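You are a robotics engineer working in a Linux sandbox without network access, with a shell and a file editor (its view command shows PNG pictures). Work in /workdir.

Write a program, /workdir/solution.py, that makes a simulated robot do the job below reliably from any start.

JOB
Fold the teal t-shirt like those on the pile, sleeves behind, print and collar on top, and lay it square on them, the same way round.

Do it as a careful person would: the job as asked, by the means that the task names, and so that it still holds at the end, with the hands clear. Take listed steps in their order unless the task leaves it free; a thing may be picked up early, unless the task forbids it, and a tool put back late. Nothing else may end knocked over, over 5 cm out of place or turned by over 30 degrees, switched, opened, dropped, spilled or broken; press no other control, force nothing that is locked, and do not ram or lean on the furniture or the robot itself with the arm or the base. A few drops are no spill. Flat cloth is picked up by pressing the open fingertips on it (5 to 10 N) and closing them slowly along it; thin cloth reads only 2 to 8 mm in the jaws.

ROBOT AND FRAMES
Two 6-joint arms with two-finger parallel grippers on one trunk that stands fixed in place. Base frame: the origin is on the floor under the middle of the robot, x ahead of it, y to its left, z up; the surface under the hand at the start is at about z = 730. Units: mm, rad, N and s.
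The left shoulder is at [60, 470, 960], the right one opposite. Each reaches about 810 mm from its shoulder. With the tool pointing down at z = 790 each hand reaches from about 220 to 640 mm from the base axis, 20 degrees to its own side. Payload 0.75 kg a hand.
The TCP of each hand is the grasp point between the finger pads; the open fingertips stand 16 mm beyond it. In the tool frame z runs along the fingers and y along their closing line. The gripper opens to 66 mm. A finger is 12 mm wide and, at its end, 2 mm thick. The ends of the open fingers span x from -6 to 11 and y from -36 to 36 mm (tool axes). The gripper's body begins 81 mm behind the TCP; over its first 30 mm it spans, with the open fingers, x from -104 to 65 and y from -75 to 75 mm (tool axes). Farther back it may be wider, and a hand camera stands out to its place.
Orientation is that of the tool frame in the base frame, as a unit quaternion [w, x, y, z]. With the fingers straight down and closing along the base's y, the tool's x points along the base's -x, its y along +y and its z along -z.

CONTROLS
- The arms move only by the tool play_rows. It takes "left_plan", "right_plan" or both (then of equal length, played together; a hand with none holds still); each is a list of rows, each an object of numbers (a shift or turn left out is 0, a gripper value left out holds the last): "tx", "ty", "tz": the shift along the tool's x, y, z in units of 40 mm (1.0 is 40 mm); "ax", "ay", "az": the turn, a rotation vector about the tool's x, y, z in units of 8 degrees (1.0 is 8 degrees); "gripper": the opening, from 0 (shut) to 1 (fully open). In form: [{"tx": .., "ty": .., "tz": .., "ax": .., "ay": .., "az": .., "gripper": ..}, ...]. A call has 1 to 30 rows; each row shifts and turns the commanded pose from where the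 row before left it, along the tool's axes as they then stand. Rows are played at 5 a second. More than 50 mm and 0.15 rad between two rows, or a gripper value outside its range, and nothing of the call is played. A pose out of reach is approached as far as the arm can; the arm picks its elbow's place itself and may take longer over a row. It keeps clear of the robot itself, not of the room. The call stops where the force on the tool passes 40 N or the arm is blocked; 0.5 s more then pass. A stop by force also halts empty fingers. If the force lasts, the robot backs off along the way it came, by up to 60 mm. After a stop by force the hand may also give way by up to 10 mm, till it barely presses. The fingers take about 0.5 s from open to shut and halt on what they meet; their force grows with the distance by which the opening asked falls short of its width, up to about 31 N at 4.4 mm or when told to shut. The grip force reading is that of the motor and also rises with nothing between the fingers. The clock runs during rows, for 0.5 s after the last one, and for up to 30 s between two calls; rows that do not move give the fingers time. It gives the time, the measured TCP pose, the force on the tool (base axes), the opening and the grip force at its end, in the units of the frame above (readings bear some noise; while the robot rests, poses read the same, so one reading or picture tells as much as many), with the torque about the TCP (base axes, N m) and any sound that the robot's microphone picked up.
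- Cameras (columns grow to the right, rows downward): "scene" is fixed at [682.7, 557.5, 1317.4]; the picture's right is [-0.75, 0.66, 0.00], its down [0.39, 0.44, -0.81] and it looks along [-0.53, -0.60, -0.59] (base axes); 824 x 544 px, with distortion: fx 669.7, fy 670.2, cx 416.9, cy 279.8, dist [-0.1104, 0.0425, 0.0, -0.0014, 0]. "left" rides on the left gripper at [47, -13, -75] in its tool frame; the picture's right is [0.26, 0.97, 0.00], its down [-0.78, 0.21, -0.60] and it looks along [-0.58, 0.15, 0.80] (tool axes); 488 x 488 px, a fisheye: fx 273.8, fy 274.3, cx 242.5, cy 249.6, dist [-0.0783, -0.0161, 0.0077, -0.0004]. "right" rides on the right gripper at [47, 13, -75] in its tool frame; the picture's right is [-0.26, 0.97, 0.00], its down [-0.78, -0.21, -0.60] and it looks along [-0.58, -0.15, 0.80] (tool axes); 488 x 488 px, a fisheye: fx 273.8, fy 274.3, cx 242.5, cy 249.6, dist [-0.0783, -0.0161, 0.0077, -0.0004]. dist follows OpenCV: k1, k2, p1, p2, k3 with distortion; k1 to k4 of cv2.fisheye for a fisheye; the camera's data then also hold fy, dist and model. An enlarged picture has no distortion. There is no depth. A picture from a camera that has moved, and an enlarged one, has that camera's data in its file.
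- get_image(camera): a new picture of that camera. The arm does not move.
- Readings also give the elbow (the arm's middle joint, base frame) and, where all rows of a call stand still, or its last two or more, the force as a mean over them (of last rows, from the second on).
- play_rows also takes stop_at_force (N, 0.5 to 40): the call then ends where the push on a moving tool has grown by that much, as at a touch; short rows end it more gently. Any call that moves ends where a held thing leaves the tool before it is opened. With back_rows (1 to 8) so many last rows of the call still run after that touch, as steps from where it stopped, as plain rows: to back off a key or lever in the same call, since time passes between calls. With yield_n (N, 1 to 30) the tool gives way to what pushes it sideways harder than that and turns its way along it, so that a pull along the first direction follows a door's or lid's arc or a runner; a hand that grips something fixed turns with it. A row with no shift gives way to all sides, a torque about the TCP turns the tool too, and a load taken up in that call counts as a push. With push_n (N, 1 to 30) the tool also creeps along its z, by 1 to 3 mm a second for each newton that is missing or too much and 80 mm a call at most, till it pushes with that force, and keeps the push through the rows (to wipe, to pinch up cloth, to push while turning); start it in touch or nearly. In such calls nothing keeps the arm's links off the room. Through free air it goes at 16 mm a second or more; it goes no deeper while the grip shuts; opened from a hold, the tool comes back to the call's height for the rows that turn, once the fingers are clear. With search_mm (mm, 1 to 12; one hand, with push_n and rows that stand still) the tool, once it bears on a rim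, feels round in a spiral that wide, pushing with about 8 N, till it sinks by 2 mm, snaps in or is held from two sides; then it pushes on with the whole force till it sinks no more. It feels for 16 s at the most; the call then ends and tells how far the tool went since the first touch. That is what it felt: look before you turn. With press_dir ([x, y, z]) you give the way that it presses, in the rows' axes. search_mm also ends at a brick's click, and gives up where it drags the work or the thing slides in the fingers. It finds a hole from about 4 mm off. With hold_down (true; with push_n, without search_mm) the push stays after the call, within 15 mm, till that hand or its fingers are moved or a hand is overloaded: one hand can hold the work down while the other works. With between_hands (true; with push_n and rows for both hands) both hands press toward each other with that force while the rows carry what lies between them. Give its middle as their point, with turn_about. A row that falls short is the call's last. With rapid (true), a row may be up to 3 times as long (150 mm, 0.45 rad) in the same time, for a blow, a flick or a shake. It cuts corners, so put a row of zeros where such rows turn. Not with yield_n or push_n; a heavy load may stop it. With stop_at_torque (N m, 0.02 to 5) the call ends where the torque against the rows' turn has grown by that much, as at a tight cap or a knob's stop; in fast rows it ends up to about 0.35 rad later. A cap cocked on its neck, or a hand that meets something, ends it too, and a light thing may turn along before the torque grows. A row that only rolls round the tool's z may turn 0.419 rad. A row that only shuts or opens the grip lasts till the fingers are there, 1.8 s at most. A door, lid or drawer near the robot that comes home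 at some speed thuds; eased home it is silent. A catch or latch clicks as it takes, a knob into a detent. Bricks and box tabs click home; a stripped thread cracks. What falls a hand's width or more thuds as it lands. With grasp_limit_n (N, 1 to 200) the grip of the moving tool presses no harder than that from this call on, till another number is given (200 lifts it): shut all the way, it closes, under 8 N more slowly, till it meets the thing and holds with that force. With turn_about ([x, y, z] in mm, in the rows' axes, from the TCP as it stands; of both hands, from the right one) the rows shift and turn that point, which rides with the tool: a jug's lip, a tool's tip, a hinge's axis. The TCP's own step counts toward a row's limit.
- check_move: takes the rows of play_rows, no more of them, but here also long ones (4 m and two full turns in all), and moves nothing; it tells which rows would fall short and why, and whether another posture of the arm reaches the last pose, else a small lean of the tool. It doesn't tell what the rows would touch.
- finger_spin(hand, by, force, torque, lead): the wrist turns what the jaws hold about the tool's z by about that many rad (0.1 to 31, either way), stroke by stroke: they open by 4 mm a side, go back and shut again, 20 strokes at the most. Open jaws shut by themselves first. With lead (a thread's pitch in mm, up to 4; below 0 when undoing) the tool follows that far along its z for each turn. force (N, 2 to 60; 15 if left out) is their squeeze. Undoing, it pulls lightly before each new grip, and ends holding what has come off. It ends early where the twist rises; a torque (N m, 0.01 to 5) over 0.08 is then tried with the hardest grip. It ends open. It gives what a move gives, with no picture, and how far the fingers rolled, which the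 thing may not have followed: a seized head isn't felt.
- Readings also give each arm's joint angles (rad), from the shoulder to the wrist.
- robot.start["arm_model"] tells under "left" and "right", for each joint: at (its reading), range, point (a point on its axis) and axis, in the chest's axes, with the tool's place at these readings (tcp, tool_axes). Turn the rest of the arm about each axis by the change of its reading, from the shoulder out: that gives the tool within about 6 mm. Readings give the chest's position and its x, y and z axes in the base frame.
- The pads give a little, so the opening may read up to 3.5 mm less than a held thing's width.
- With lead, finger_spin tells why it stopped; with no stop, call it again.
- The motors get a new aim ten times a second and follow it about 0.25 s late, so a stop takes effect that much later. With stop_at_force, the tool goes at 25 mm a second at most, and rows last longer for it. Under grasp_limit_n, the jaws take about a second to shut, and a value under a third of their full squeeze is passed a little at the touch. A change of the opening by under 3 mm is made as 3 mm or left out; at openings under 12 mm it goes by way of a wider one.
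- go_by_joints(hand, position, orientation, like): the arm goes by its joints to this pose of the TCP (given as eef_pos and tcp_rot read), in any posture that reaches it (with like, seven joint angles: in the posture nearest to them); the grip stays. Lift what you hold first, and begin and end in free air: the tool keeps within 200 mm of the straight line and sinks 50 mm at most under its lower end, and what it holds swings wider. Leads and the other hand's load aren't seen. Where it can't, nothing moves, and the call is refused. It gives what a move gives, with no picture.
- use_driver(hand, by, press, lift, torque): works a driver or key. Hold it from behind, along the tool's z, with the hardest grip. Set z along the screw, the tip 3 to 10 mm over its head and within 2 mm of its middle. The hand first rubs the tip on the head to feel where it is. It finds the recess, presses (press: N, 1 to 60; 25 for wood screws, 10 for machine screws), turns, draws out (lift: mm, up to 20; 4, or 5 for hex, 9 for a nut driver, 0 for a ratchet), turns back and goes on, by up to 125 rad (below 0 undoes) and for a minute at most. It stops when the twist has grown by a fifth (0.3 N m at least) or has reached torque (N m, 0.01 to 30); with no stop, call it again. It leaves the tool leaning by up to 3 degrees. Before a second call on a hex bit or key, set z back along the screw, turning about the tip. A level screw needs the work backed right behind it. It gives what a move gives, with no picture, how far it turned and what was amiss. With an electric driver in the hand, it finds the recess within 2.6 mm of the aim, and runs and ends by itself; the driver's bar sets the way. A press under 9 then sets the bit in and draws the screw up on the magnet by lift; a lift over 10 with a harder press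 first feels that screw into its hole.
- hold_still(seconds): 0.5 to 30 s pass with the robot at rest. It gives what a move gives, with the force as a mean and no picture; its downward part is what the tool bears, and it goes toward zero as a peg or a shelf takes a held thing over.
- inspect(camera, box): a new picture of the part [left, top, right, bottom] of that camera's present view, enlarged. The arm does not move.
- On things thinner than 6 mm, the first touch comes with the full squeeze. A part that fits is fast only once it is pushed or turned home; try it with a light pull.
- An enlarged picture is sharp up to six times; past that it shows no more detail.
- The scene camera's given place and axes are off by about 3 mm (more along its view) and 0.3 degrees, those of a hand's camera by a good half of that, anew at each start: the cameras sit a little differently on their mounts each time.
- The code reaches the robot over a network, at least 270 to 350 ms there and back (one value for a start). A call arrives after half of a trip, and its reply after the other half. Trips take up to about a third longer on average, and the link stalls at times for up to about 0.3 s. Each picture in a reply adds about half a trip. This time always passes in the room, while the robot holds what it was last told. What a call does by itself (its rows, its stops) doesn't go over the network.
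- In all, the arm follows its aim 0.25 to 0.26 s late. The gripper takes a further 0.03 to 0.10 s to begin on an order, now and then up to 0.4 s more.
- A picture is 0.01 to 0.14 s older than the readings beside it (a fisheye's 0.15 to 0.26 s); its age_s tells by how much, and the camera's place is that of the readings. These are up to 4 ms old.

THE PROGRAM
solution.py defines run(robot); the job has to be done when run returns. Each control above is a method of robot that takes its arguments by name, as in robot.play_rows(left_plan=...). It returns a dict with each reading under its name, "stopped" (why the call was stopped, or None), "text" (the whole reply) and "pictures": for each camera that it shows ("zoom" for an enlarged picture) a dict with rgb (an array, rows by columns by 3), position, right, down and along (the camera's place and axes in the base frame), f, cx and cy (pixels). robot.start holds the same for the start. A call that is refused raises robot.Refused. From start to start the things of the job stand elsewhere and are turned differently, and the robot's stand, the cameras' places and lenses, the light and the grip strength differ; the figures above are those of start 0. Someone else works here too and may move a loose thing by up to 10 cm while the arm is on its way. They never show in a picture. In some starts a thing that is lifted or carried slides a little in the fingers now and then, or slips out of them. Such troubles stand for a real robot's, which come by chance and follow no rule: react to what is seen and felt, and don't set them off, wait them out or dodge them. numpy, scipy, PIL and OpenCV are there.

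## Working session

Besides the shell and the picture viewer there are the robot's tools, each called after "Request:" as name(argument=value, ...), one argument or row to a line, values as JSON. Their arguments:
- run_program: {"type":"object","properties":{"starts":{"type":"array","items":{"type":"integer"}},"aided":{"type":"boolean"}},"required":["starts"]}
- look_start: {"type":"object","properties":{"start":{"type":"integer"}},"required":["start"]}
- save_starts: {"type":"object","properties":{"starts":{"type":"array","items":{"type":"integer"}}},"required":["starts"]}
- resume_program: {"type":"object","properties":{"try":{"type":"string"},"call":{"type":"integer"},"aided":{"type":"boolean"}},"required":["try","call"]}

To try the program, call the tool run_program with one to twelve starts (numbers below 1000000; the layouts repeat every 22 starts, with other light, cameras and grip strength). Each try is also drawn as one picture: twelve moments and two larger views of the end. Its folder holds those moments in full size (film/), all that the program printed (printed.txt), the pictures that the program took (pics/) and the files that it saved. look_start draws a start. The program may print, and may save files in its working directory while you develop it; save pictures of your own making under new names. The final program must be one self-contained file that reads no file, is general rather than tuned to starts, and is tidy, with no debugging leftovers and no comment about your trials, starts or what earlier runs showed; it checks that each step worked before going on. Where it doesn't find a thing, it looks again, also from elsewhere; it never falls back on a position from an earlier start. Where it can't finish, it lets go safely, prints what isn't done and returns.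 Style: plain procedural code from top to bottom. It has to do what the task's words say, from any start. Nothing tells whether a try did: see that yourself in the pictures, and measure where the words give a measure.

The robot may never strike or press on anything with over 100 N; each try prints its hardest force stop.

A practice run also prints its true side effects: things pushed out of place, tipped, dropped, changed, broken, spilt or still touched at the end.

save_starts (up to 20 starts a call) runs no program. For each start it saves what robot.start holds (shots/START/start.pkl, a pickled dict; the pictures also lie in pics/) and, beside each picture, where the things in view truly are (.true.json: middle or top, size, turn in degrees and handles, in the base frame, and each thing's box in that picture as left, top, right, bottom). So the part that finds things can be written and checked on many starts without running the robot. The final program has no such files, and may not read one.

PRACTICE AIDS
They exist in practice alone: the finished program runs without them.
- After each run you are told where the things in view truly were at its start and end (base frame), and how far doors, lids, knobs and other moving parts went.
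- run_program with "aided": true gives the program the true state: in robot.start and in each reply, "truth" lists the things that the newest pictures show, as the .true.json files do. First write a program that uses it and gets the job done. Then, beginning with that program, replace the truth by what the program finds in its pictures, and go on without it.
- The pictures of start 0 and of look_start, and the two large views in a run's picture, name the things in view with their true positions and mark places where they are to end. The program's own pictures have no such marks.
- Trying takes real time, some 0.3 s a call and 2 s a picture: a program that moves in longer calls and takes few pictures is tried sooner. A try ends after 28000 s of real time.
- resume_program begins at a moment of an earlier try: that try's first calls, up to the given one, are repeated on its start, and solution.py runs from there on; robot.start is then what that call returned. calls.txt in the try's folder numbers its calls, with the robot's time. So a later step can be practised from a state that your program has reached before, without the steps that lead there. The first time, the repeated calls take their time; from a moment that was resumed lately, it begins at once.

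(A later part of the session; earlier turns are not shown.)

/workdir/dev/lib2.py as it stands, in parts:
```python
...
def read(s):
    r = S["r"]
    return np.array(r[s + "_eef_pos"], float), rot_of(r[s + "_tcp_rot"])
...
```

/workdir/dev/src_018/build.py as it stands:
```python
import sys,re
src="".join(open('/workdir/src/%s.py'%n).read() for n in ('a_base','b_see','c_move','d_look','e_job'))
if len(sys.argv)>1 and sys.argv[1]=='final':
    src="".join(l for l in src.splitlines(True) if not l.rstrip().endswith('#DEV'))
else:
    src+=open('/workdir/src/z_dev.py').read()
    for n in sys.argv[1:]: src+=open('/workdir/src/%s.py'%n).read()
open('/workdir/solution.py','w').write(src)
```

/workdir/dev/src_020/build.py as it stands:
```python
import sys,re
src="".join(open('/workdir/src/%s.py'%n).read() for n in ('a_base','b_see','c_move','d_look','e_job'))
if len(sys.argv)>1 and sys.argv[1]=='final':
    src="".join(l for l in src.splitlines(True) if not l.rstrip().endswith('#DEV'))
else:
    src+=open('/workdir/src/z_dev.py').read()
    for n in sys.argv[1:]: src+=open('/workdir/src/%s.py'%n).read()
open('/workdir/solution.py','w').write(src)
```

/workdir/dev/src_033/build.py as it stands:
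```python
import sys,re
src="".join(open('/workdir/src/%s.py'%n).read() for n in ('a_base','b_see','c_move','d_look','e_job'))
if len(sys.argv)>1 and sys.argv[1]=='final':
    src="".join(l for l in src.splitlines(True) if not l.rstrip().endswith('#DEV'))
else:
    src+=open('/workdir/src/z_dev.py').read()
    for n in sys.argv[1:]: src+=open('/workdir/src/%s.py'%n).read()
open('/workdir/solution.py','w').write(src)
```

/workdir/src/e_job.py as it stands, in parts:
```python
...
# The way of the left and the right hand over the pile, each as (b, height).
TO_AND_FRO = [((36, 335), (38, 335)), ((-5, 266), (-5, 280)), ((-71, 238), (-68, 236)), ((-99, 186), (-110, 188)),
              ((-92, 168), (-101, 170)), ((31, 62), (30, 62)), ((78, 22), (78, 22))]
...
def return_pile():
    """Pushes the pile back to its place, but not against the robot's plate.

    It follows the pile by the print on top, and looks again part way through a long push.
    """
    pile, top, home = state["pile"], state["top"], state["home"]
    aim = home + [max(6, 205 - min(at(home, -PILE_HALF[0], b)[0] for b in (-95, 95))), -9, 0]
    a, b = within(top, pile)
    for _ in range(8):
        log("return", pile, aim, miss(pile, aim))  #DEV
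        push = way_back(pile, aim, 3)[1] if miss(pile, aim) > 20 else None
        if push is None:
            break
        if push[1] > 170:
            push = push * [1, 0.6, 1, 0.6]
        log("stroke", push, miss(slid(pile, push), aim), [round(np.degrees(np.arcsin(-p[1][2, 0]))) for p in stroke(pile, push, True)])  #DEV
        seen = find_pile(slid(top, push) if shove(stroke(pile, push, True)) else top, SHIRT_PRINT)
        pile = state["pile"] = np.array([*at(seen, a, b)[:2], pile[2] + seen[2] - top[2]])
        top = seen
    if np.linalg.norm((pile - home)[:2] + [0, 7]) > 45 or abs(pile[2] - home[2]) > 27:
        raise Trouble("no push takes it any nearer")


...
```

```bash
cd /workdir/src; cat c_move.py d_look.py; cat ../dev/mont.py; cat ../dev/mkres.py; cat top.py 2>/dev/null; ls ../dev
```

```text
# ---------------------------------------------------------------- moving
# A pose is (fingertip position, tool axes); a station gives a pose for one hand or both.

def reading(hand):
    """The TCP as the motors read it."""
    w, x, y, z = state["reply"][hand + "_tcp_rot"]
    return np.array(state["reply"][hand + "_eef_pos"], float), Rotation.from_quat([x, y, z, w]).as_matrix()


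def pose_of(hand):
    """Where the fingertips truly are."""
    (position, axes), (offset, twist) = reading(hand), state["error"][hand]
    return position + offset * [1, 1, 0] + 16 * (twist @ axes)[:, 2], twist @ axes


def as_read(hand, tip, axes):
    offset, twist = state["error"][hand]
    return tip - 16 * axes[:, 2] - offset * [1, 1, 0], twist.T @ axes


def overreach(hand, tip, axes):
    """By how much the wrist would lie beyond the arm's reach."""
    position, axes = as_read(hand, tip, axes)
    x, y, height = position - 200 * axes[:, 2] - SHOULDER[hand]
    radius = np.hypot(x, y)
    if height < 60 and radius > 300:
        return max(np.hypot(radius, height) - 592, np.hypot(radius - 298.5, height - 67) - 300)
    return np.hypot(radius, height) - 592


HAND_CORNERS = np.array([(x, y, z) for xs, half, zs in (((-25, 25), 45, [-50]), ((-30, 30), 75, (-91, -121)),
                                                        ((65,), 25, (-86, -106)), ((-104,), 28, (-110, -150)))
                         for x in xs for y in (-half, half) for z in zs])


def crowding(hand, tip, axes):
    """By how much the hand would come too near the plate that the arms stand on."""
    position, read_axes = as_read(hand, tip, axes)
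    corners = np.vstack([tip + HAND_CORNERS @ axes.T, position + (HAND_CORNERS + 16 * UP) @ read_axes.T])
    return np.minimum(186 - corners[:, 0], 838 - corners[:, 2]).max()


def bearing(hand, point):
    return np.degrees(np.arctan2(*(point - SHOULDER[hand])[1::-1]))


def wrist_free(hand, tip, axes):
    """Whether the hand's roll keeps off its end stop, and the fingers well under the forearm's line, where the wrist whirls."""
    position, axes = as_read(hand, tip, axes)
    wrist = position - 200 * axes[:, 2]
    span = np.linalg.norm(wrist - SHOULDER[hand])
    pitch = np.arcsin((wrist - SHOULDER[hand])[2] / span) - np.arccos(min(span / 606, 1))
    outward = heading(bearing(hand, wrist))
    x, y, z = (outward * np.cos(pitch) + UP * np.sin(pitch)) @ axes
    return abs(np.arctan2(y, -x)) < 3 and z < 0.95 and (outward * np.sin(pitch) - UP * np.cos(pitch)) @ axes[:, 2] > 0.14


def eased(hand, tip, axes):
    """Leans a hand just as far as it takes to keep off the plate and to reach."""
    for deg in range(41):
        upright = lean(axes, 180, deg)
        if crowding(hand, tip, upright) <= 0:
            break
    steepest = np.cos(np.radians(min(90, 45 + 0.6 * (tip[2] - TABLE))))
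    for deg in range(91):
        axes = lean(upright, bearing(hand, tip), deg)
        if overreach(hand, tip, axes) <= 0 or (deg > 45 and -axes[2, 2] < steepest):
            break
    if overreach(hand, tip, axes) > 5: log("UNREACH", hand, tip, round(overreach(hand, tip, axes)))  #DEV
    return axes


def level(hand, tip, yaw, tilt=0):
    """The pose nearest to the given yaw and tilt in which both fingertips can press on a point."""
    for swing, deg in sorted(((s, d) for s in range(-30, 31, 5) for d in range(-40, 41, 2)),
                             key=lambda v: 2.5 * abs(v[0]) + abs(v[1] - tilt)):
        axes = lean(down(yaw + swing), yaw + swing, deg)
        if max(overreach(hand, tip - 12 * UP, axes), crowding(hand, tip - 12 * UP, axes)) <= 3:
            if swing or deg != tilt: log("level", hand, tip, swing, deg)  #DEV
            return tip, axes
    raise Trouble("the %s hand cannot reach its place on the shirt" % hand)


def in_steps(start, stations, mm, rad):
    """Cuts the way through some stations into steps of at most this length and turn."""
    path = []
    for goal in stations:
        legs = {hand: (goal[hand][0] - start[hand][0], turn_between(start[hand][1], goal[hand][1])) for hand in goal}
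        count = int(max(max(np.linalg.norm(way) / mm, np.linalg.norm(spin) / rad) for way, spin in legs.values())) + 1
        for share in np.arange(1, count + 1) / count:
            path.append({hand: (start[hand][0] + way * share, start[hand][1] @ turn(spin * share))
                         for hand, (way, spin) in legs.items()})
        start = goal
    return path


def row(before, after, opening):
    shift = before[1].T @ (after[0] - before[0]) / 40
    spin = np.degrees(turn_between(before[1], after[1])) / 8
    values = dict(zip(("tx", "ty", "tz", "ax", "ay", "az"), map(float, [*shift, *spin])))
    return values if opening is None else dict(values, gripper=opening / 66)


def nearer(pose, other, mm, rad):
    """A pose brought toward another by at most this length and turn."""
    way, spin = other[0] - pose[0], turn_between(pose[1], other[1])
    return (pose[0] + way * mm / max(np.linalg.norm(way), mm, 1e-6),
            pose[1] @ turn(spin * rad / max(np.linalg.norm(spin), rad, 1e-6)))


def play(path, opening=None, mm=48):
    """Plays a path of TCP poses; after a row that fell short or a stop it takes the path up again."""
    hands, command, setbacks = list(path[0]), state["command"], 0
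    while path:
        path = in_steps(command, path, mm, 0.14)
        steps = list(zip([command] + path, path[:30]))
        reply = state["reply"] = state["robot"].play_rows(
            **{hand + "_plan": [row(a[hand], b[hand], opening) for a, b in steps] for hand in hands})
        short = re.findall(r"(left|right) hand out of reach.*?row (\d+).*?by ([\d.]+) mm and ([\d.]+) rad", reply["text"])
        done = int(short[0][1]) if short else len(steps)
        command.update(path[done - 1])
        for hand, _, length, angle in short:
            command[hand] = nearer(command[hand], reading(hand), float(length), float(angle))
        if reply["stopped"] and not short:
            command.update({hand: reading(hand) for hand in hands})
            done = int(np.argmin([sum(np.linalg.norm(b[hand][0] - command[hand][0]) for hand in hands) for _, b in steps])) + 1
        if short or reply["stopped"]:
            show("SHORT " + " ".join(l for l in reply["text"].splitlines() if "out of reach" in l).replace("out of reach, approached as far as the arm can", "") if short else "STOP " + reply["stopped"])  #DEV
            setbacks += 1
            if setbacks > (5 if short else 2):
                state["aim"].update({hand: pose_of(hand) for hand in hands})
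                raise Trouble("an arm is held up on its way")
        path = path[done:]


def move(*stations, pace=20, opening=None):
    """Goes through the stations in straight lines, at pace mm a row."""
    path = in_steps(state["aim"], stations, pace, 0.12)
    play([{hand: as_read(hand, tip, eased(hand, tip, axes)) for hand, (tip, axes) in step.items()} for step in path],
         opening, min(48, 2 * pace))
    state["aim"].update(stations[-1])


def travel(station, opening=66):
    """Goes through free air, turning each wrist the way that keeps it off its end stop."""
    halfway = {}
    for hand, goal in station.items():
        ends = (state["aim"][hand], goal)
        rolls = [wrap(np.degrees(np.arctan2(-axes[0, 1], axes[1, 1])) - bearing(hand, tip)) for tip, axes in ends]
        tip = (ends[0][0] + ends[1][0]) / 2
        halfway[hand] = (np.array([*tip[:2], max(ends[0][0][2], ends[1][0][2])]), down(bearing(hand, tip) + np.mean(rolls)))
    move(halfway, station, pace=45, opening=opening)


def shifted(shift, hands=HANDS):
    return {hand: (state["aim"][hand][0] + shift, state["aim"][hand][1]) for hand in hands}


def settle(station):
    """Makes up for what the soft joints fell short of a station, but does not stretch what the hands hold."""
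    lag = {hand: tip - pose_of(hand)[0] for hand, (tip, axes) in station.items()}
    if len(station) == 2:
        span = station[LEFT][0] - station[RIGHT][0]
        stretch = max((lag[LEFT] - lag[RIGHT]) @ span / (2 * span @ span), 0) * span
        lag = {hand: lag[hand] - SIDE[hand] * stretch for hand in HANDS}
    move({hand: (state["aim"][hand][0] + lag[hand], axes) for hand, (tip, axes) in station.items()})


def jaws(opening, hands=HANDS):
    play([{hand: state["command"][hand] for hand in hands}], opening)


def holds(hand):
    return state["reply"][hand + "_gripper_width"] > 1


def check_hold():
    for hand in HANDS:
        if not holds(hand):
            raise Trouble("the shirt slipped out of the %s hand" % hand)


def press(station, force):
    """Lowers the open fingertips till they bear on the cloth; higher up, a force is more likely the joints' friction."""
    for _ in range(8):
        miss = {hand: tip - pose_of(hand)[0] for hand, (tip, axes) in station.items()}
        log("   press", {h[0]: (-m.round(), state["reply"][h + "_ft_force"][2]) for h, m in miss.items()})  #DEV
        station = {hand: pose for hand, pose in station.items()
                   if state["reply"][hand + "_ft_force"][2] < force + (9 if miss[hand][2] < -11 else 0)}
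        if not station:
            return
        move({hand: shifted(miss[hand] * [0.6, 0.6, 0] - 3.5 * UP)[hand] for hand in station})


def pinch(station, opening, least=9):
    """Picks the cloth up at a station; a hand that comes up empty tries again and presses harder."""
    for force in (least, least + 3, least + 6):
        move({hand: (tip + 22 * UP, axes) for hand, (tip, axes) in station.items()}, pace=30, opening=opening)
        move({hand: (tip + (tip - pose_of(hand)[0]) * [1, 1, 0] - 3 * UP, axes) for hand, (tip, axes) in station.items()}, pace=10)
        press(station, force)
        jaws(opening / 2, station)
        jaws(0, station)
        show("shut")  #DEV
        station = {hand: pose for hand, pose in station.items() if not holds(hand)}
        if not station:
            return
        move(shifted(30 * UP, station))
    raise Trouble("the fingers do not catch the cloth")


def hover(station, opening):
    travel({hand: (tip + 90 * UP, axes) for hand, (tip, axes) in station.items()}, opening)


def let_go(opening, *shifts):
    jaws(opening)
    move(*[shifted(shift) for shift in shifts], pace=16)


def half_span():
    return np.linalg.norm((pose_of(LEFT)[0] - pose_of(RIGHT)[0])[:2]) / 2


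# ---------------------------------------------------------------- finding things

def picture(name):
    """A new picture; that of a hand comes with the camera's true place and axes."""
    reply = state["robot"].get_image(camera=name)
    state["truth"] = {**state.get("truth", {}), name: reply.get("truth", [])}  #DEV
    camera = dict(reply["pictures"][name])
    if name in HANDS:
        tcp, (offset, twist) = reading(name)[0], state["error"][name]
        camera["position"] = tcp + offset + twist @ (camera["position"] - tcp)
        camera.update({axis: twist @ camera[axis] for axis in ("right", "down", "along")})
    return camera


def scene_view():
    return top_view(picture("scene"), TABLE + 3)


def changed(before):
    """Whether the shirt or the pile has moved since an earlier view of the scene camera."""
    now = scene_view()
    count = [cv2.erode(np.uint8((bare < -0.8) & (cloth > 0.8)), np.ones((4, 4))).sum() for bare, cloth in ((before, now), (now, before))]
    if max(count): log("changed", count)  #DEV
    return min(count) > 80


def look_from(x, y):
    """Pictures of a place on the table from both hands and the scene camera."""
    travel({hand: (np.array([x, y + SIDE[hand] * 170, TABLE + 225]), lean(down(-SIDE[hand] * 90), -SIDE[hand] * 90, -8))
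            for hand in HANDS})
    jaws(66)
    return {name: picture(name) for name in (*HANDS, "scene")}


def places_round(point):
    """A place to look from, then others nearby."""
    x, y = np.clip(point[0], 280, 430), np.clip(point[1], -40, 200)
    return [(x, y), (x - 60, y - 60), (x + 40, y + 50)]


def find_flat_shirt(near):
    """Finds the shirt as it lies spread out, and from its known outline the hands' true poses."""
    for place in places_round(at(near, -120, 0)):
        cameras = look_from(*place)
        view = sum(top_view(camera, TABLE + 3) for camera in cameras.values())
        frame, errors, misfit = fit_cameras(cameras, search(view, FLAT_SHIRT, near, 600, 60))
        log("flat", frame, {k: np.r_[v[:3], np.degrees(v[3:])] for k, v in errors.items() if k in HANDS}, {k: round(v, 2) for k, v in misfit.items()})  #DEV
        if max(misfit[hand] for hand in HANDS) < 2:
            return frame, cameras, errors
    raise Trouble("no shirt is seen lying flat with its hem toward the robot")


def correct_hands(cameras, errors):
    for hand in HANDS:
        tcp, eye, twist = reading(hand)[0], cameras[hand]["position"], turn(errors[hand][3:])
        state["error"][hand] = (eye + errors[hand][:3] + twist @ (tcp - eye) - tcp, twist)
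        state["aim"][hand] = pose_of(hand)


def find_hem(near):
    for place in places_round(at(near, HEM + 20, 0)):
        view = sum(top_view(camera, TABLE + 3) for camera in look_from(*place).values()) / 2
        frame, seen, fit = refine(view, HEM_END, search(view, HEM_END, near, 140, 25))
        log("hem", at(frame, HEM, -BODY), at(frame, HEM, BODY), round(seen, 2), round(fit, 2))  #DEV
        if seen > 0.45 and fit > 0.85:
            return frame
    raise Trouble("the shirt's hem does not show")


def locate(views, pattern, near, radius, swing):
    """The frame of a print as the top views agree on it, or None."""
    found = []
    for name, view in views.items():
        frame, seen, fit = refine(view, PRINT, search(view, PRINT, near, radius, swing))
        log("  print", name, frame, round(seen, 2), round(fit, 2))  #DEV
        if seen > 0.5 and fit > 0.5:
            found.append((refine(view, pattern, frame)[0], seen * fit ** 2 * (0.3 if name == "scene" else 1)))
    if not found:
        return None
    best = max(found, key=lambda item: item[1])[0]
    frames, weights = zip(*[item for item in found if (np.abs(item[0] - best) < [20, 20, 12]).all()])
    return np.average(frames, axis=0, weights=weights)


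def find_front(near, z, pattern):
    """Finds the shirt as it lies print up; also returns the top views."""
    for place in places_round(at(near, -40, 0)):
        views = {name: top_view(camera, z) for name, camera in look_from(*place).items()}
        frame = locate(views, pattern, near, 170, 35)
        log("front", frame)  #DEV
        if frame is not None:
            return frame, views
    raise Trouble("the shirt's print does not show")


def edge(view, frame, start, way, longest):
    """How far the cloth reaches from a point (a, b) along a way; None if the view does not tell."""
    runs = np.arange(0, longest, 1.)
    lines = [np.array(start) + side * np.array(way[::-1]) + np.outer(runs, way) for side in (-8, 0, 8)]
    shown = sample(view, frame, np.array(lines)).mean(0)
    table = np.flatnonzero(shown < -0.2)
    return runs[table[0]] - 1 if len(table) and shown[max(table[0] - 8, 0)] > 0.2 else None


def find_pile(near, z=PILE_PRINT, radius=150, swing=35):
    """Finds the print on top of the pile, looking straight down on it with the right hand."""
    for dx, dy in ((0, 0), (-70, 50), (50, -40), (0, 0)):
        tip = np.array([np.clip(near[0] + dx - 20, 280, 520), max(near[1] + dy + 10, -380), z + 195])
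        travel({RIGHT: (tip, lean(down(90), 90, -10))})
        jaws(66, [RIGHT])
        frame = locate({name: top_view(picture(name), z) for name in (RIGHT, "scene")}, PRINT, near, radius, swing)
        log("pile", frame, pile_truth())  #DEV
        if frame is not None:
            if np.linalg.norm(frame[:2] - tip[:2]) < 120:
                return frame
            near = frame
    raise Trouble("the top of the pile does not show")

import glob,cv2,numpy as np,sys
d=sorted(glob.glob('/workdir/runs/*'))[-1]
print(d); print(''.join(l for l in open(d+'/log.txt') if l.startswith(('F ','stroke','SHORT','STOP'))))
f=sorted(glob.glob(d+'/pics/*zoom.png'))
k=[int(x) for x in sys.argv[1:]]
if k:
    ims=[cv2.resize(cv2.imread(f[i]),(700,490)) for i in k]
    cv2.imwrite('/workdir/pics/m.png',np.vstack([np.hstack(ims[i:i+2]) for i in range(0,len(ims),2)]))
# mkres.py tag runs... : writes src/z_cp.py with the states to resume from; prints try and call
import sys,re,os,pickle,numpy as np
tag,runs=sys.argv[1],sys.argv[2:]
from st2 import calib2
G={}; exec(open('/workdir/src/a_base.py').read()+open('/workdir/src/c_move.py').read()+open('/workdir/src/e_job.py').read(),G); G['log']=lambda *a:None
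arr=lambda s:np.array(s.replace(',',' ').split(),float)
T={}
for d in runs:
    calls=[l.split() for l in open(d+'/calls.txt') if re.match(r'\d+ ',l)]
    f=d+'/cp_%s.pkl'%tag
    if os.path.exists(f): t,keep,args=pickle.load(open(f,'rb'))
    else:
        L=open(d+'/log.txt').read().splitlines(); k=[i for i,l in enumerate(L) if l.startswith('turned')][0]
        last=lambda p:[l for l in L[:k] if l.startswith(p)][-1]
        pile=arr(re.search(r'\[(.*?)\]',last('pile')).group(1)); fold=-70-float(last('fold').split()[1])
        g=(61,min(fold+16,-99)); end=np.array([*G['at'](pile,np.mean(g)-(fold+104)/2+2,0)[:2],pile[2]+357])
        h=[arr(x) for x in re.findall(r'\| [lr] \[(.*?)\]',last('shut'))]; half=np.linalg.norm((h[0]-h[1])[:2])/2+1
        C=calib2(d); G['state']['error']=err={s:(C[s][1],C[s][0]) for s in C if s!='scene'}
        st=G['in_file'](end,half,60,772+375,1); P=[arr(x) for x in re.findall(r'\| [lr] \[(.*?)\]',L[k])]; E=[arr(x) for x in re.findall(r' e\[(.*?)\]',L[k])]
        aim={s:(p-e,st[s][1]) for s,p,e in zip(('left','right'),P,E)}
        keep=dict(error=err,pile=pile,aim=aim,command={s:G['as_read'](s,a[0],G['eased'](s,*a)) for s,a in aim.items()}); args=(end,half)
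        t=float(re.search(r't=(\d+)',L[k]).group(1)); t=min((float(c[1]) for c in calls if c[3]=='play_rows'),key=lambda x:abs(x-t))
    c=min((c for c in calls if c[3]=='play_rows'),key=lambda c:abs(float(c[1])-t)); T[os.path.basename(d)]=(t,keep,args); print(os.path.basename(d),'call',c[0],t)
open('/workdir/src/z_cp.py','w').write('\nCP = pickle.loads(%r)\n'%pickle.dumps(T))
an10.py
an11.py
an12.py
an13.py
an4.py
an5.py
an6.py
an7.py
an8.py
an9.py
crop.py
dry.py
dry2.py
e1.py
e10.py
e11.py
e2.py
e3.py
e4.py
e5.py
e6.py
e7.py
e8.py
e9.py
fin.py
fm.py
geo.py
lay.py
lib0.py
lib1.py
lib2.py
mkres.py
mont.py
mont2.py
pl.sh
pl2.py
plan.py
prt.py
reg.py
src_016
src_018
src_020
src_033
st2.py
st3.py
st4.py
stage.py
t1.py
t2.py
t3.py
t4.py
t5.py
t6.py
t7.py
tmpl.py
top.py
tv.py
```

Request:
resume_program(
  try="034_start174",
  call=149,
  aided=true,
)

```text
start 174: the program ran to its end; ended at 314 s after 34 calls; force stops 2, the hardest at 40 N; side effects: tee pile was pushed out of place; picture: runs/040_start174/film.png
truly, at the start (base frame, mm): teal t-shirt middle [438.0, 57.0, 732.0], its own corners (two of the hem, then the upper outer ends) [[207.0, -111.0, 732.0], [206.0, 222.0, 732.0], [552.0, 310.0, 733.0], [553.0, -194.0, 733.0]], the middle of its top edge [641.0, 58.0, 732.0], 100% lying open; folded teal t-shirt middle [347.0, -303.0, 761.0], turned -74.0 degrees; folded teal t-shirt middle [360.0, -302.0, 740.0], turned -77.0 degrees
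truly, at the end (base frame, mm): teal t-shirt middle [358.0, -150.0, 782.0], its own corners (two of the hem, then the upper outer ends) [[444.0, -106.0, 773.0], [406.0, -155.0, 777.0], [403.0, -143.0, 773.0], [381.0, -179.0, 782.0]], the middle of its top edge [479.0, -149.0, 773.0], 33% lying open; folded teal t-shirt middle [367.0, -154.0, 761.0], turned -93.0 degrees; folded teal t-shirt middle [375.0, -181.0, 740.0], turned -94.0 degrees
```

```bash
cd /workdir/dev; python3 mont.py; K=99 python3 top.py ../runs/040_*
```

```text
/workdir/runs/040_start174
F start [ 363. -161.   -3.] [[-119, 91], [91, 105], [-88, -120], [104, -90]] neck [109.6   9.8] top 804.0 [-57. 490. 228.] [ 24.  -9. 228.]
F down [ 363. -161.   -3.] [[-120, 89], [91, 104], [-88, -120], [104, -90]] neck [109.6   9.8] top 804.0 [-70.  66.  12.] [ -72. -129.   19.]
STOP stopped in row 10 (right hand): the force on the tool passed its limit at 40 N (the readings are from after the stop) (hand on the other arm); the commanded pose is now the measured one t=282/266 stopped in row 10 (right hand): the force on  | l [306 -82 779] e[14 11 -1] F[ 3 -7  5] w65.8 g0 | r [ 288 -263  773] e[0 0 0] F[ 4  4 -5] w65.6 g0
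STOP stopped in row 4 (right hand): the force on the tool passed its limit at 40 N (the readings are from after the stop) (hand on the other arm); the commanded pose is now the measured one t=284/281 stopped in row 4 (right hand): the force on t | l [313 -73 777] e[22 19 -2] F[-4 14  1] w65.6 g0 | r [ 291 -260  767] e[0 0 0] F[ 4  0 -2] w65.6 g0
F in [ 367. -152.   -4.] [[-106, 103], [97, 108], [-93, -102], [103, -84]] neck [111.4  12.8] top 839.0 [-57.  78.   5.] [ -71. -111.   -8.]
F up [ 367. -156.   -4.] [[-109, 102], [96, 106], [-91, -112], [104, -90]] neck [111.5  10.8] top 804.0 [-62.  77.  49.] [ -82. -126.   64.]
F down [ 367. -156.   -4.] [[-109, 102], [96, 106], [-91, -112], [104, -90]] neck [111.5  10.8] top 804.0 [62. 73. 19.] [  49. -138.   18.]
F in [ 367. -154.   -3.] [[-110, 101], [96, 106], [-91, -112], [105, -90]] neck [111.6  10.9] top 804.0 [64. 70. 17.] [  42. -100.  -11.]
F up [ 367. -154.   -3.] [[-110, 101], [96, 107], [-92, -112], [105, -89]] neck [111.6  10.9] top 804.0 [60. 74. 45.] [  38. -124.   60.]
Traceback (most recent call last):
  File "/workdir/dev/top.py", line 23, in <module>
    im=render(d,z[i],np.array(eval(S[i])),calib2(d)); cv2.putText(im,d.split('start')[1],(3,14),0,0.5,(0,0,255),2); ims.append(im)
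                                          ~~~~~~^^^
  File "/workdir/dev/st2.py", line 4, in calib2
    l=looks0(d)[0]; return calib(d,[os.path.basename(f)[:-4] for f in l])
      ~~~~~~~~~^^^
IndexError: list index out of range
```

View /workdir/pics/m.png

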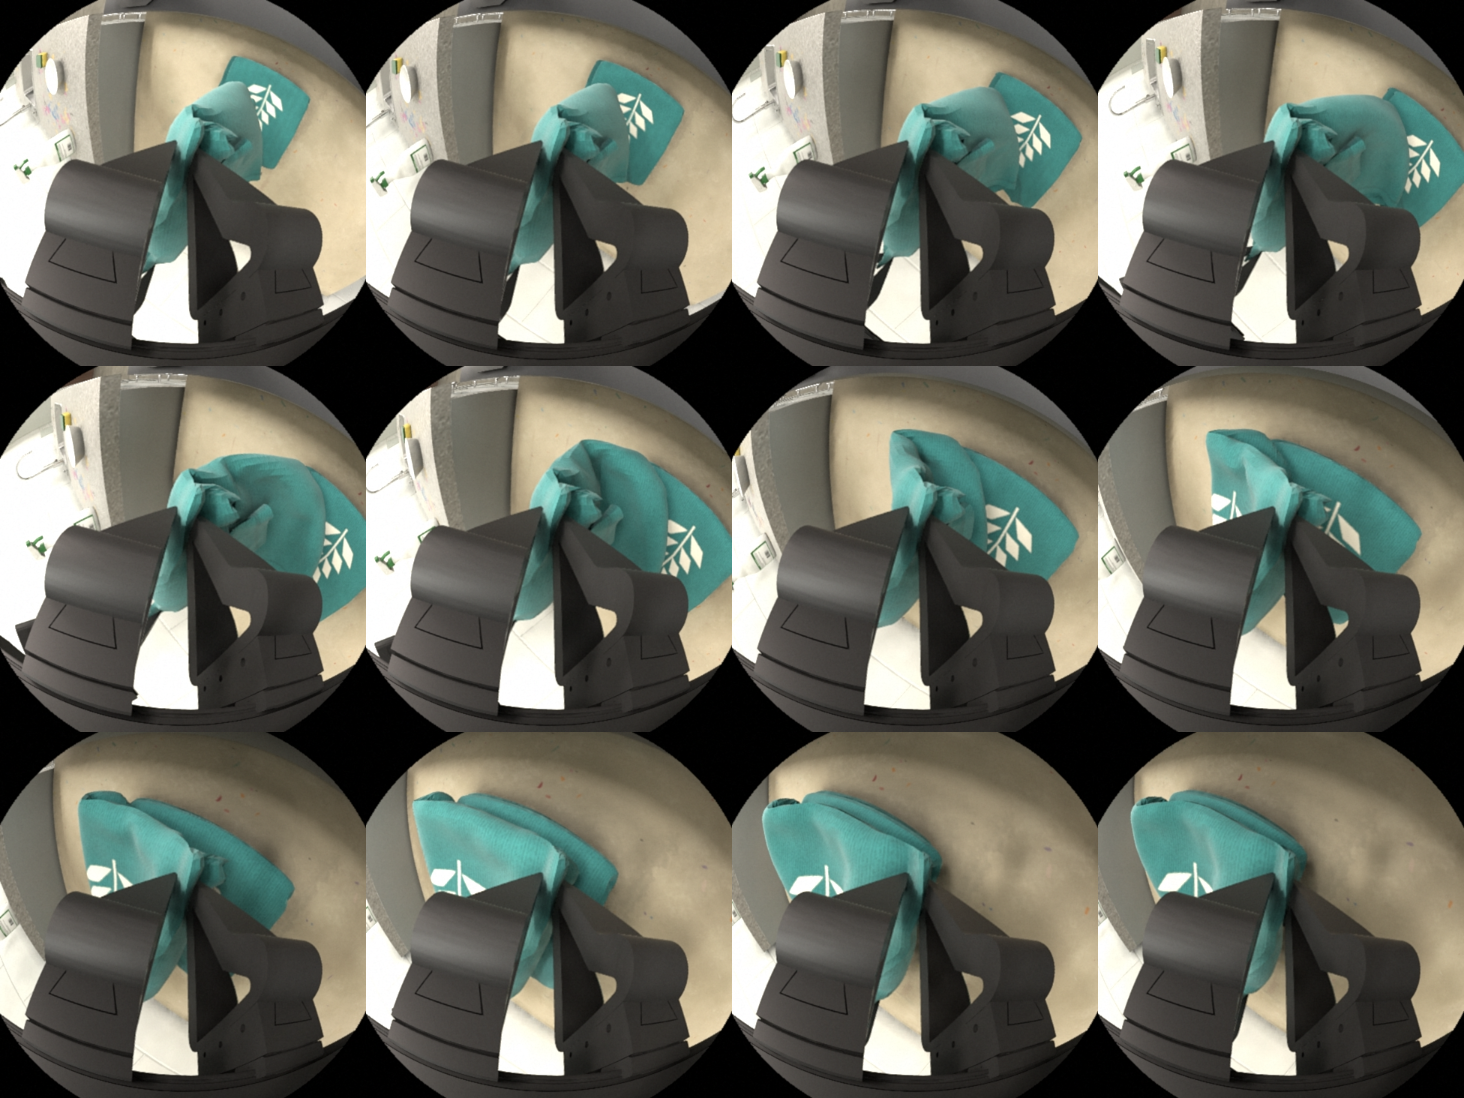

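```bash
cd /workdir/dev; ls ../runs/040_start174/pics/*zoom.png; python3 mont.py 0 1 2 3 >/dev/null; cat top.py; cat an11.py; cat an9.py
```

```text
../runs/040_start174/pics/189_zoom.png
../runs/040_start174/pics/192_zoom.png
../runs/040_start174/pics/216_zoom.png
../runs/040_start174/pics/219_zoom.png
# to-scale top views of the packet in the top slab's frame (1 px = 1 mm), slab outline overlaid
from st2 import *
import re
def render(d,f,P,C,z=795):
    c=cam(f); R,D=C['right']; p=tcp_of(c,'right') if False else None
    full=sorted(g for g in glob.glob(d+'/pics/*_right.png') if g<f)
    c0=dict(c); M=np.array(MOUNT['right'][1]); A=np.array([c['right'],c['down'],c['along']])
    p=c['position']-(A.T@np.linalg.inv(M.T))@MOUNT['right'][0]
    c['position']=p+D+R@(c['position']-p)
    for k in ('right','down','along'): c[k]=R@c[k]
    a,b=np.meshgrid(np.arange(150,-150,-1.),np.arange(125,-125,-1.),indexing='ij')
    X=np.r_[P[:2],z]+a[...,None]*heading(P[2])+b[...,None]*heading(P[2]+90)
    u,v,ok=geo.project(c,X); im=cv2.remap(c['rgb'],np.float32(u),np.float32(v),cv2.INTER_LINEAR).copy()
    cv2.rectangle(im,(125-94,150-114),(125+94,150+114),(255,0,0),1)
    return im
if __name__=='__main__':
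    ims=[]; k=int(os.environ.get('K',-1))
    for d in sys.argv[1:]:
        z=[f for f in sorted(glob.glob(d+'/pics/*zoom.png')) if cam(f)['position'][2]<1200]
        if not z: continue
        t=open(d+'/log.txt').read(); S=re.findall(r'^S .*pile \[array\(\[(.*?)\]',t,re.M) or re.findall(r'^pile .*?array\(\[(.*?)\]',t.split('\npacket')[0],re.M)[-1:]+re.findall(r'^pile .*?array\(\[(.*?)\]',t,re.M)[-1:]+re.findall(r'^endpile .*?array\(\[(.*?)\]',t,re.M)
        for i in ([k] if k!=99 else range(len(z))):
            im=render(d,z[i],np.array(eval(S[i])),calib2(d)); cv2.putText(im,d.split('start')[1],(3,14),0,0.5,(0,0,255),2); ims.append(im)
    n=int(os.environ.get('N',4))
    while len(ims)%n: ims.append(ims[0]*0)
    geo.save('/workdir/pics/m.png',np.vstack([np.hstack(ims[i:i+n]) for i in range(0,len(ims),n)]))
exec(open('an5.py').read().split('for d in sys.argv')[0])
def corners(l): return np.array(eval(re.search(r'corners (\[\[.*?\]\])',l).group(1)),float)
def quad(F,l):
    ab=np.array([within(F,q) for q in corners(l)]); return [ab[np.argmax(ab@np.array(w))] for w in ((-1,1),(1,1),(-1,-1),(1,-1))]
R=[]
f=lambda *v:' '.join('%4.0f'%x for x in np.hstack(v))
print('run      | doubled: foldA    foldB     hemA      hemB      slvB    neck | w     | hands L  R        | laid nearA farA nearB farB hemA hemB slvB neck | pat nearB farB | print')
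for d in sys.argv[1:]:
    L=open(d+'/log.txt').read().splitlines()
    try:
        k=[k for k,l in enumerate(L) if l.startswith('turned')][0]; s=max(i for i in range(k) if L[i].startswith('shut'))
        G=arr(re.search(r'\[(.*?)\]',[l for l in L[:s] if l.startswith('front')][-1]).group(1)); H=[l for l in L[:s] if l.startswith('T half')][-1]
        q=quad(G,H); o=[np.array(within(G,p)) for p in own(H)]; n=np.array(within(G,neck(H)))
        S=arr(re.findall(r'array\(\[(.*?)\]',[l for l in L if l.startswith('S laid')][0])[0]); T=[l for l in L[k:] if l.startswith('T laid')]
        h=[np.array(within(S,p)) for p in hands([l for l in L[k:] if l.startswith('laid')][0])]
        q1=quad(S,T[0]); q2=quad(S,T[-1]); o2=[np.array(within(S,p)) for p in own(T[-1])]; n2=np.array(within(S,neck(T[-1])))
        pk=arr(re.search(r'\[(.*?)\]',[l for l in L if l.startswith('packet')][0]).group(1)); pr=arr(re.search(r'\[(.*?)\]',[l for l in L if l.startswith('pile')][len([l for l in L[:k] if l.startswith('pile')])]).group(1))
        pr=np.r_[within(S,pr),pr[2]-S[2]]
        print(d.split('/')[-1].replace('start','').ljust(7),'|',f(q[0],q[2],o[0],o[1],o[2],n[1]),'|',f(h[0],h[1]),'|',f(q1[2][1],q1[3][1]),'|',f(*q2),'|',f(o2[0],o2[1],o2[2],n2),'|',f(pr))
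        R.append(np.hstack([q[0],q[2],o[0],o[1],o[2],n[1],h[0],h[1],q1[2][1],q1[3][1],*q2,o2[0],o2[1],o2[2],n2,pr]))
    except Exception as e: print(d,repr(e))
R=np.array(R); print('mean     ',f(R.mean(0))); print('sd       ',f(R.std(0))); np.save('/tmp/R.npy',R)
exec(open('an5.py').read().split('for d in sys.argv')[0])
import cv2
for d in sys.argv[1:]:
    L=open(d+'/log.txt').read().splitlines(); t=d.split('/')[-1].replace('start','').ljust(8)
    try:
        for tag,T in (('S laid','T laid'),('endpile','T end')):
            S=[arr(x) for x in re.findall(r'array\(\[(.*?)\]',[l for l in L if l.startswith(tag)][0])]; T=[l for l in L if l.startswith(T)][-1]
            c=np.array(eval(re.search(r'corners (\[\[.*?\]\])',T).group(1)),float); ab=np.array([within(S[0],q) for q in c]); m=ab.mean(0)
            t+=' | a %4.0f %3.0f b %4.0f %3.0f neck %3.0f %3.0f low %3.0f %3.0f'%(ab[:,0].min(),ab[:,0].max(),ab[:,1].min(),ab[:,1].max(),*within(S[0],neck(T)),*within(S[0],S[-1]))
        t+=' z%s %s '%(T.split()[3][:3],own(T)[:,2].min())+' '.join('%s:%s'%(re.search(r'\[ *(-?\d+)',l).group(1),re.findall(r'\[(-?\d+), (-?\d+)',l)[-1][1]) for l in L if l.startswith('stroke'))
        print(t)
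    except Exception as e: print(d,repr(e))
```

View /workdir/pics/m.png

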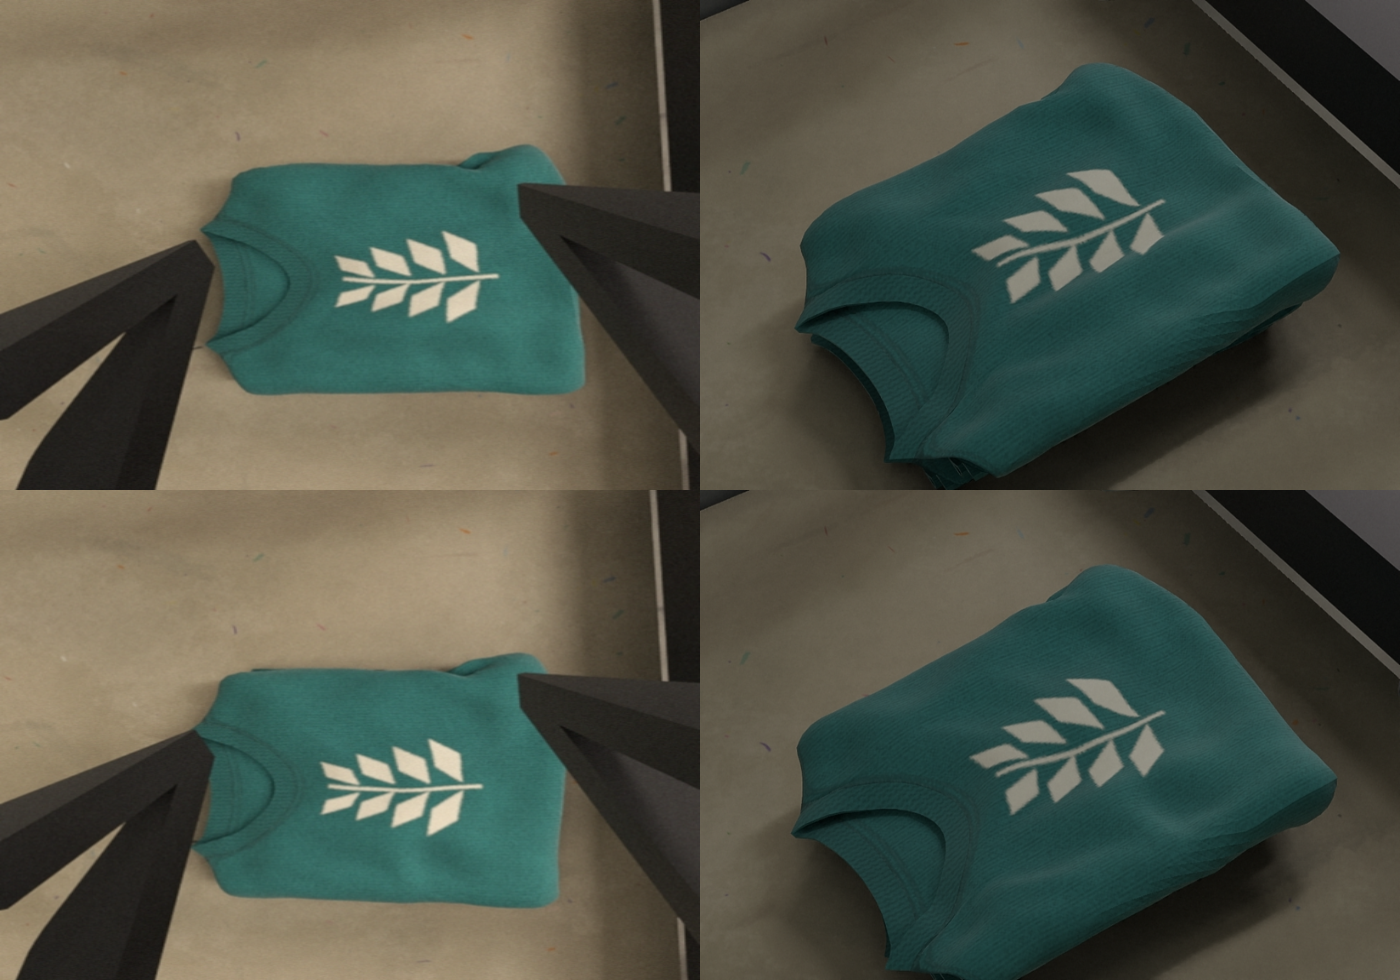

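```bash
cd /workdir/src; python3 - <<'E'
s=open('e_job.py').read()
s=s.replace("((-5, 266), (-5, 280)), ((-71, 238), (-68, 236))","((-1, 266), (-5, 280)), ((-68, 238), (-68, 236))")
s=s.replace("for b in (-95, 95))), -9, 0]","for b in (-95, 95))), -4, 0]")
s=s.replace("np.linalg.norm((pile - home)[:2] + [0, 7]) > 45","np.linalg.norm((pile - home)[:2]) > 48")
open('e_job.py','w').write(s)
E
grep -n "TO_AND_FRO = " -A1 e_job.py; python3 build.py; python3 -c "
import ast;ast.parse(open('/workdir/solution.py').read())"
```

```text
153:TO_AND_FRO = [((36, 335), (38, 335)), ((-1, 266), (-5, 280)), ((-68, 238), (-68, 236)), ((-99, 186), (-110, 188)),
154-              ((-92, 168), (-101, 170)), ((31, 62), (30, 62)), ((78, 22), (78, 22))]
```

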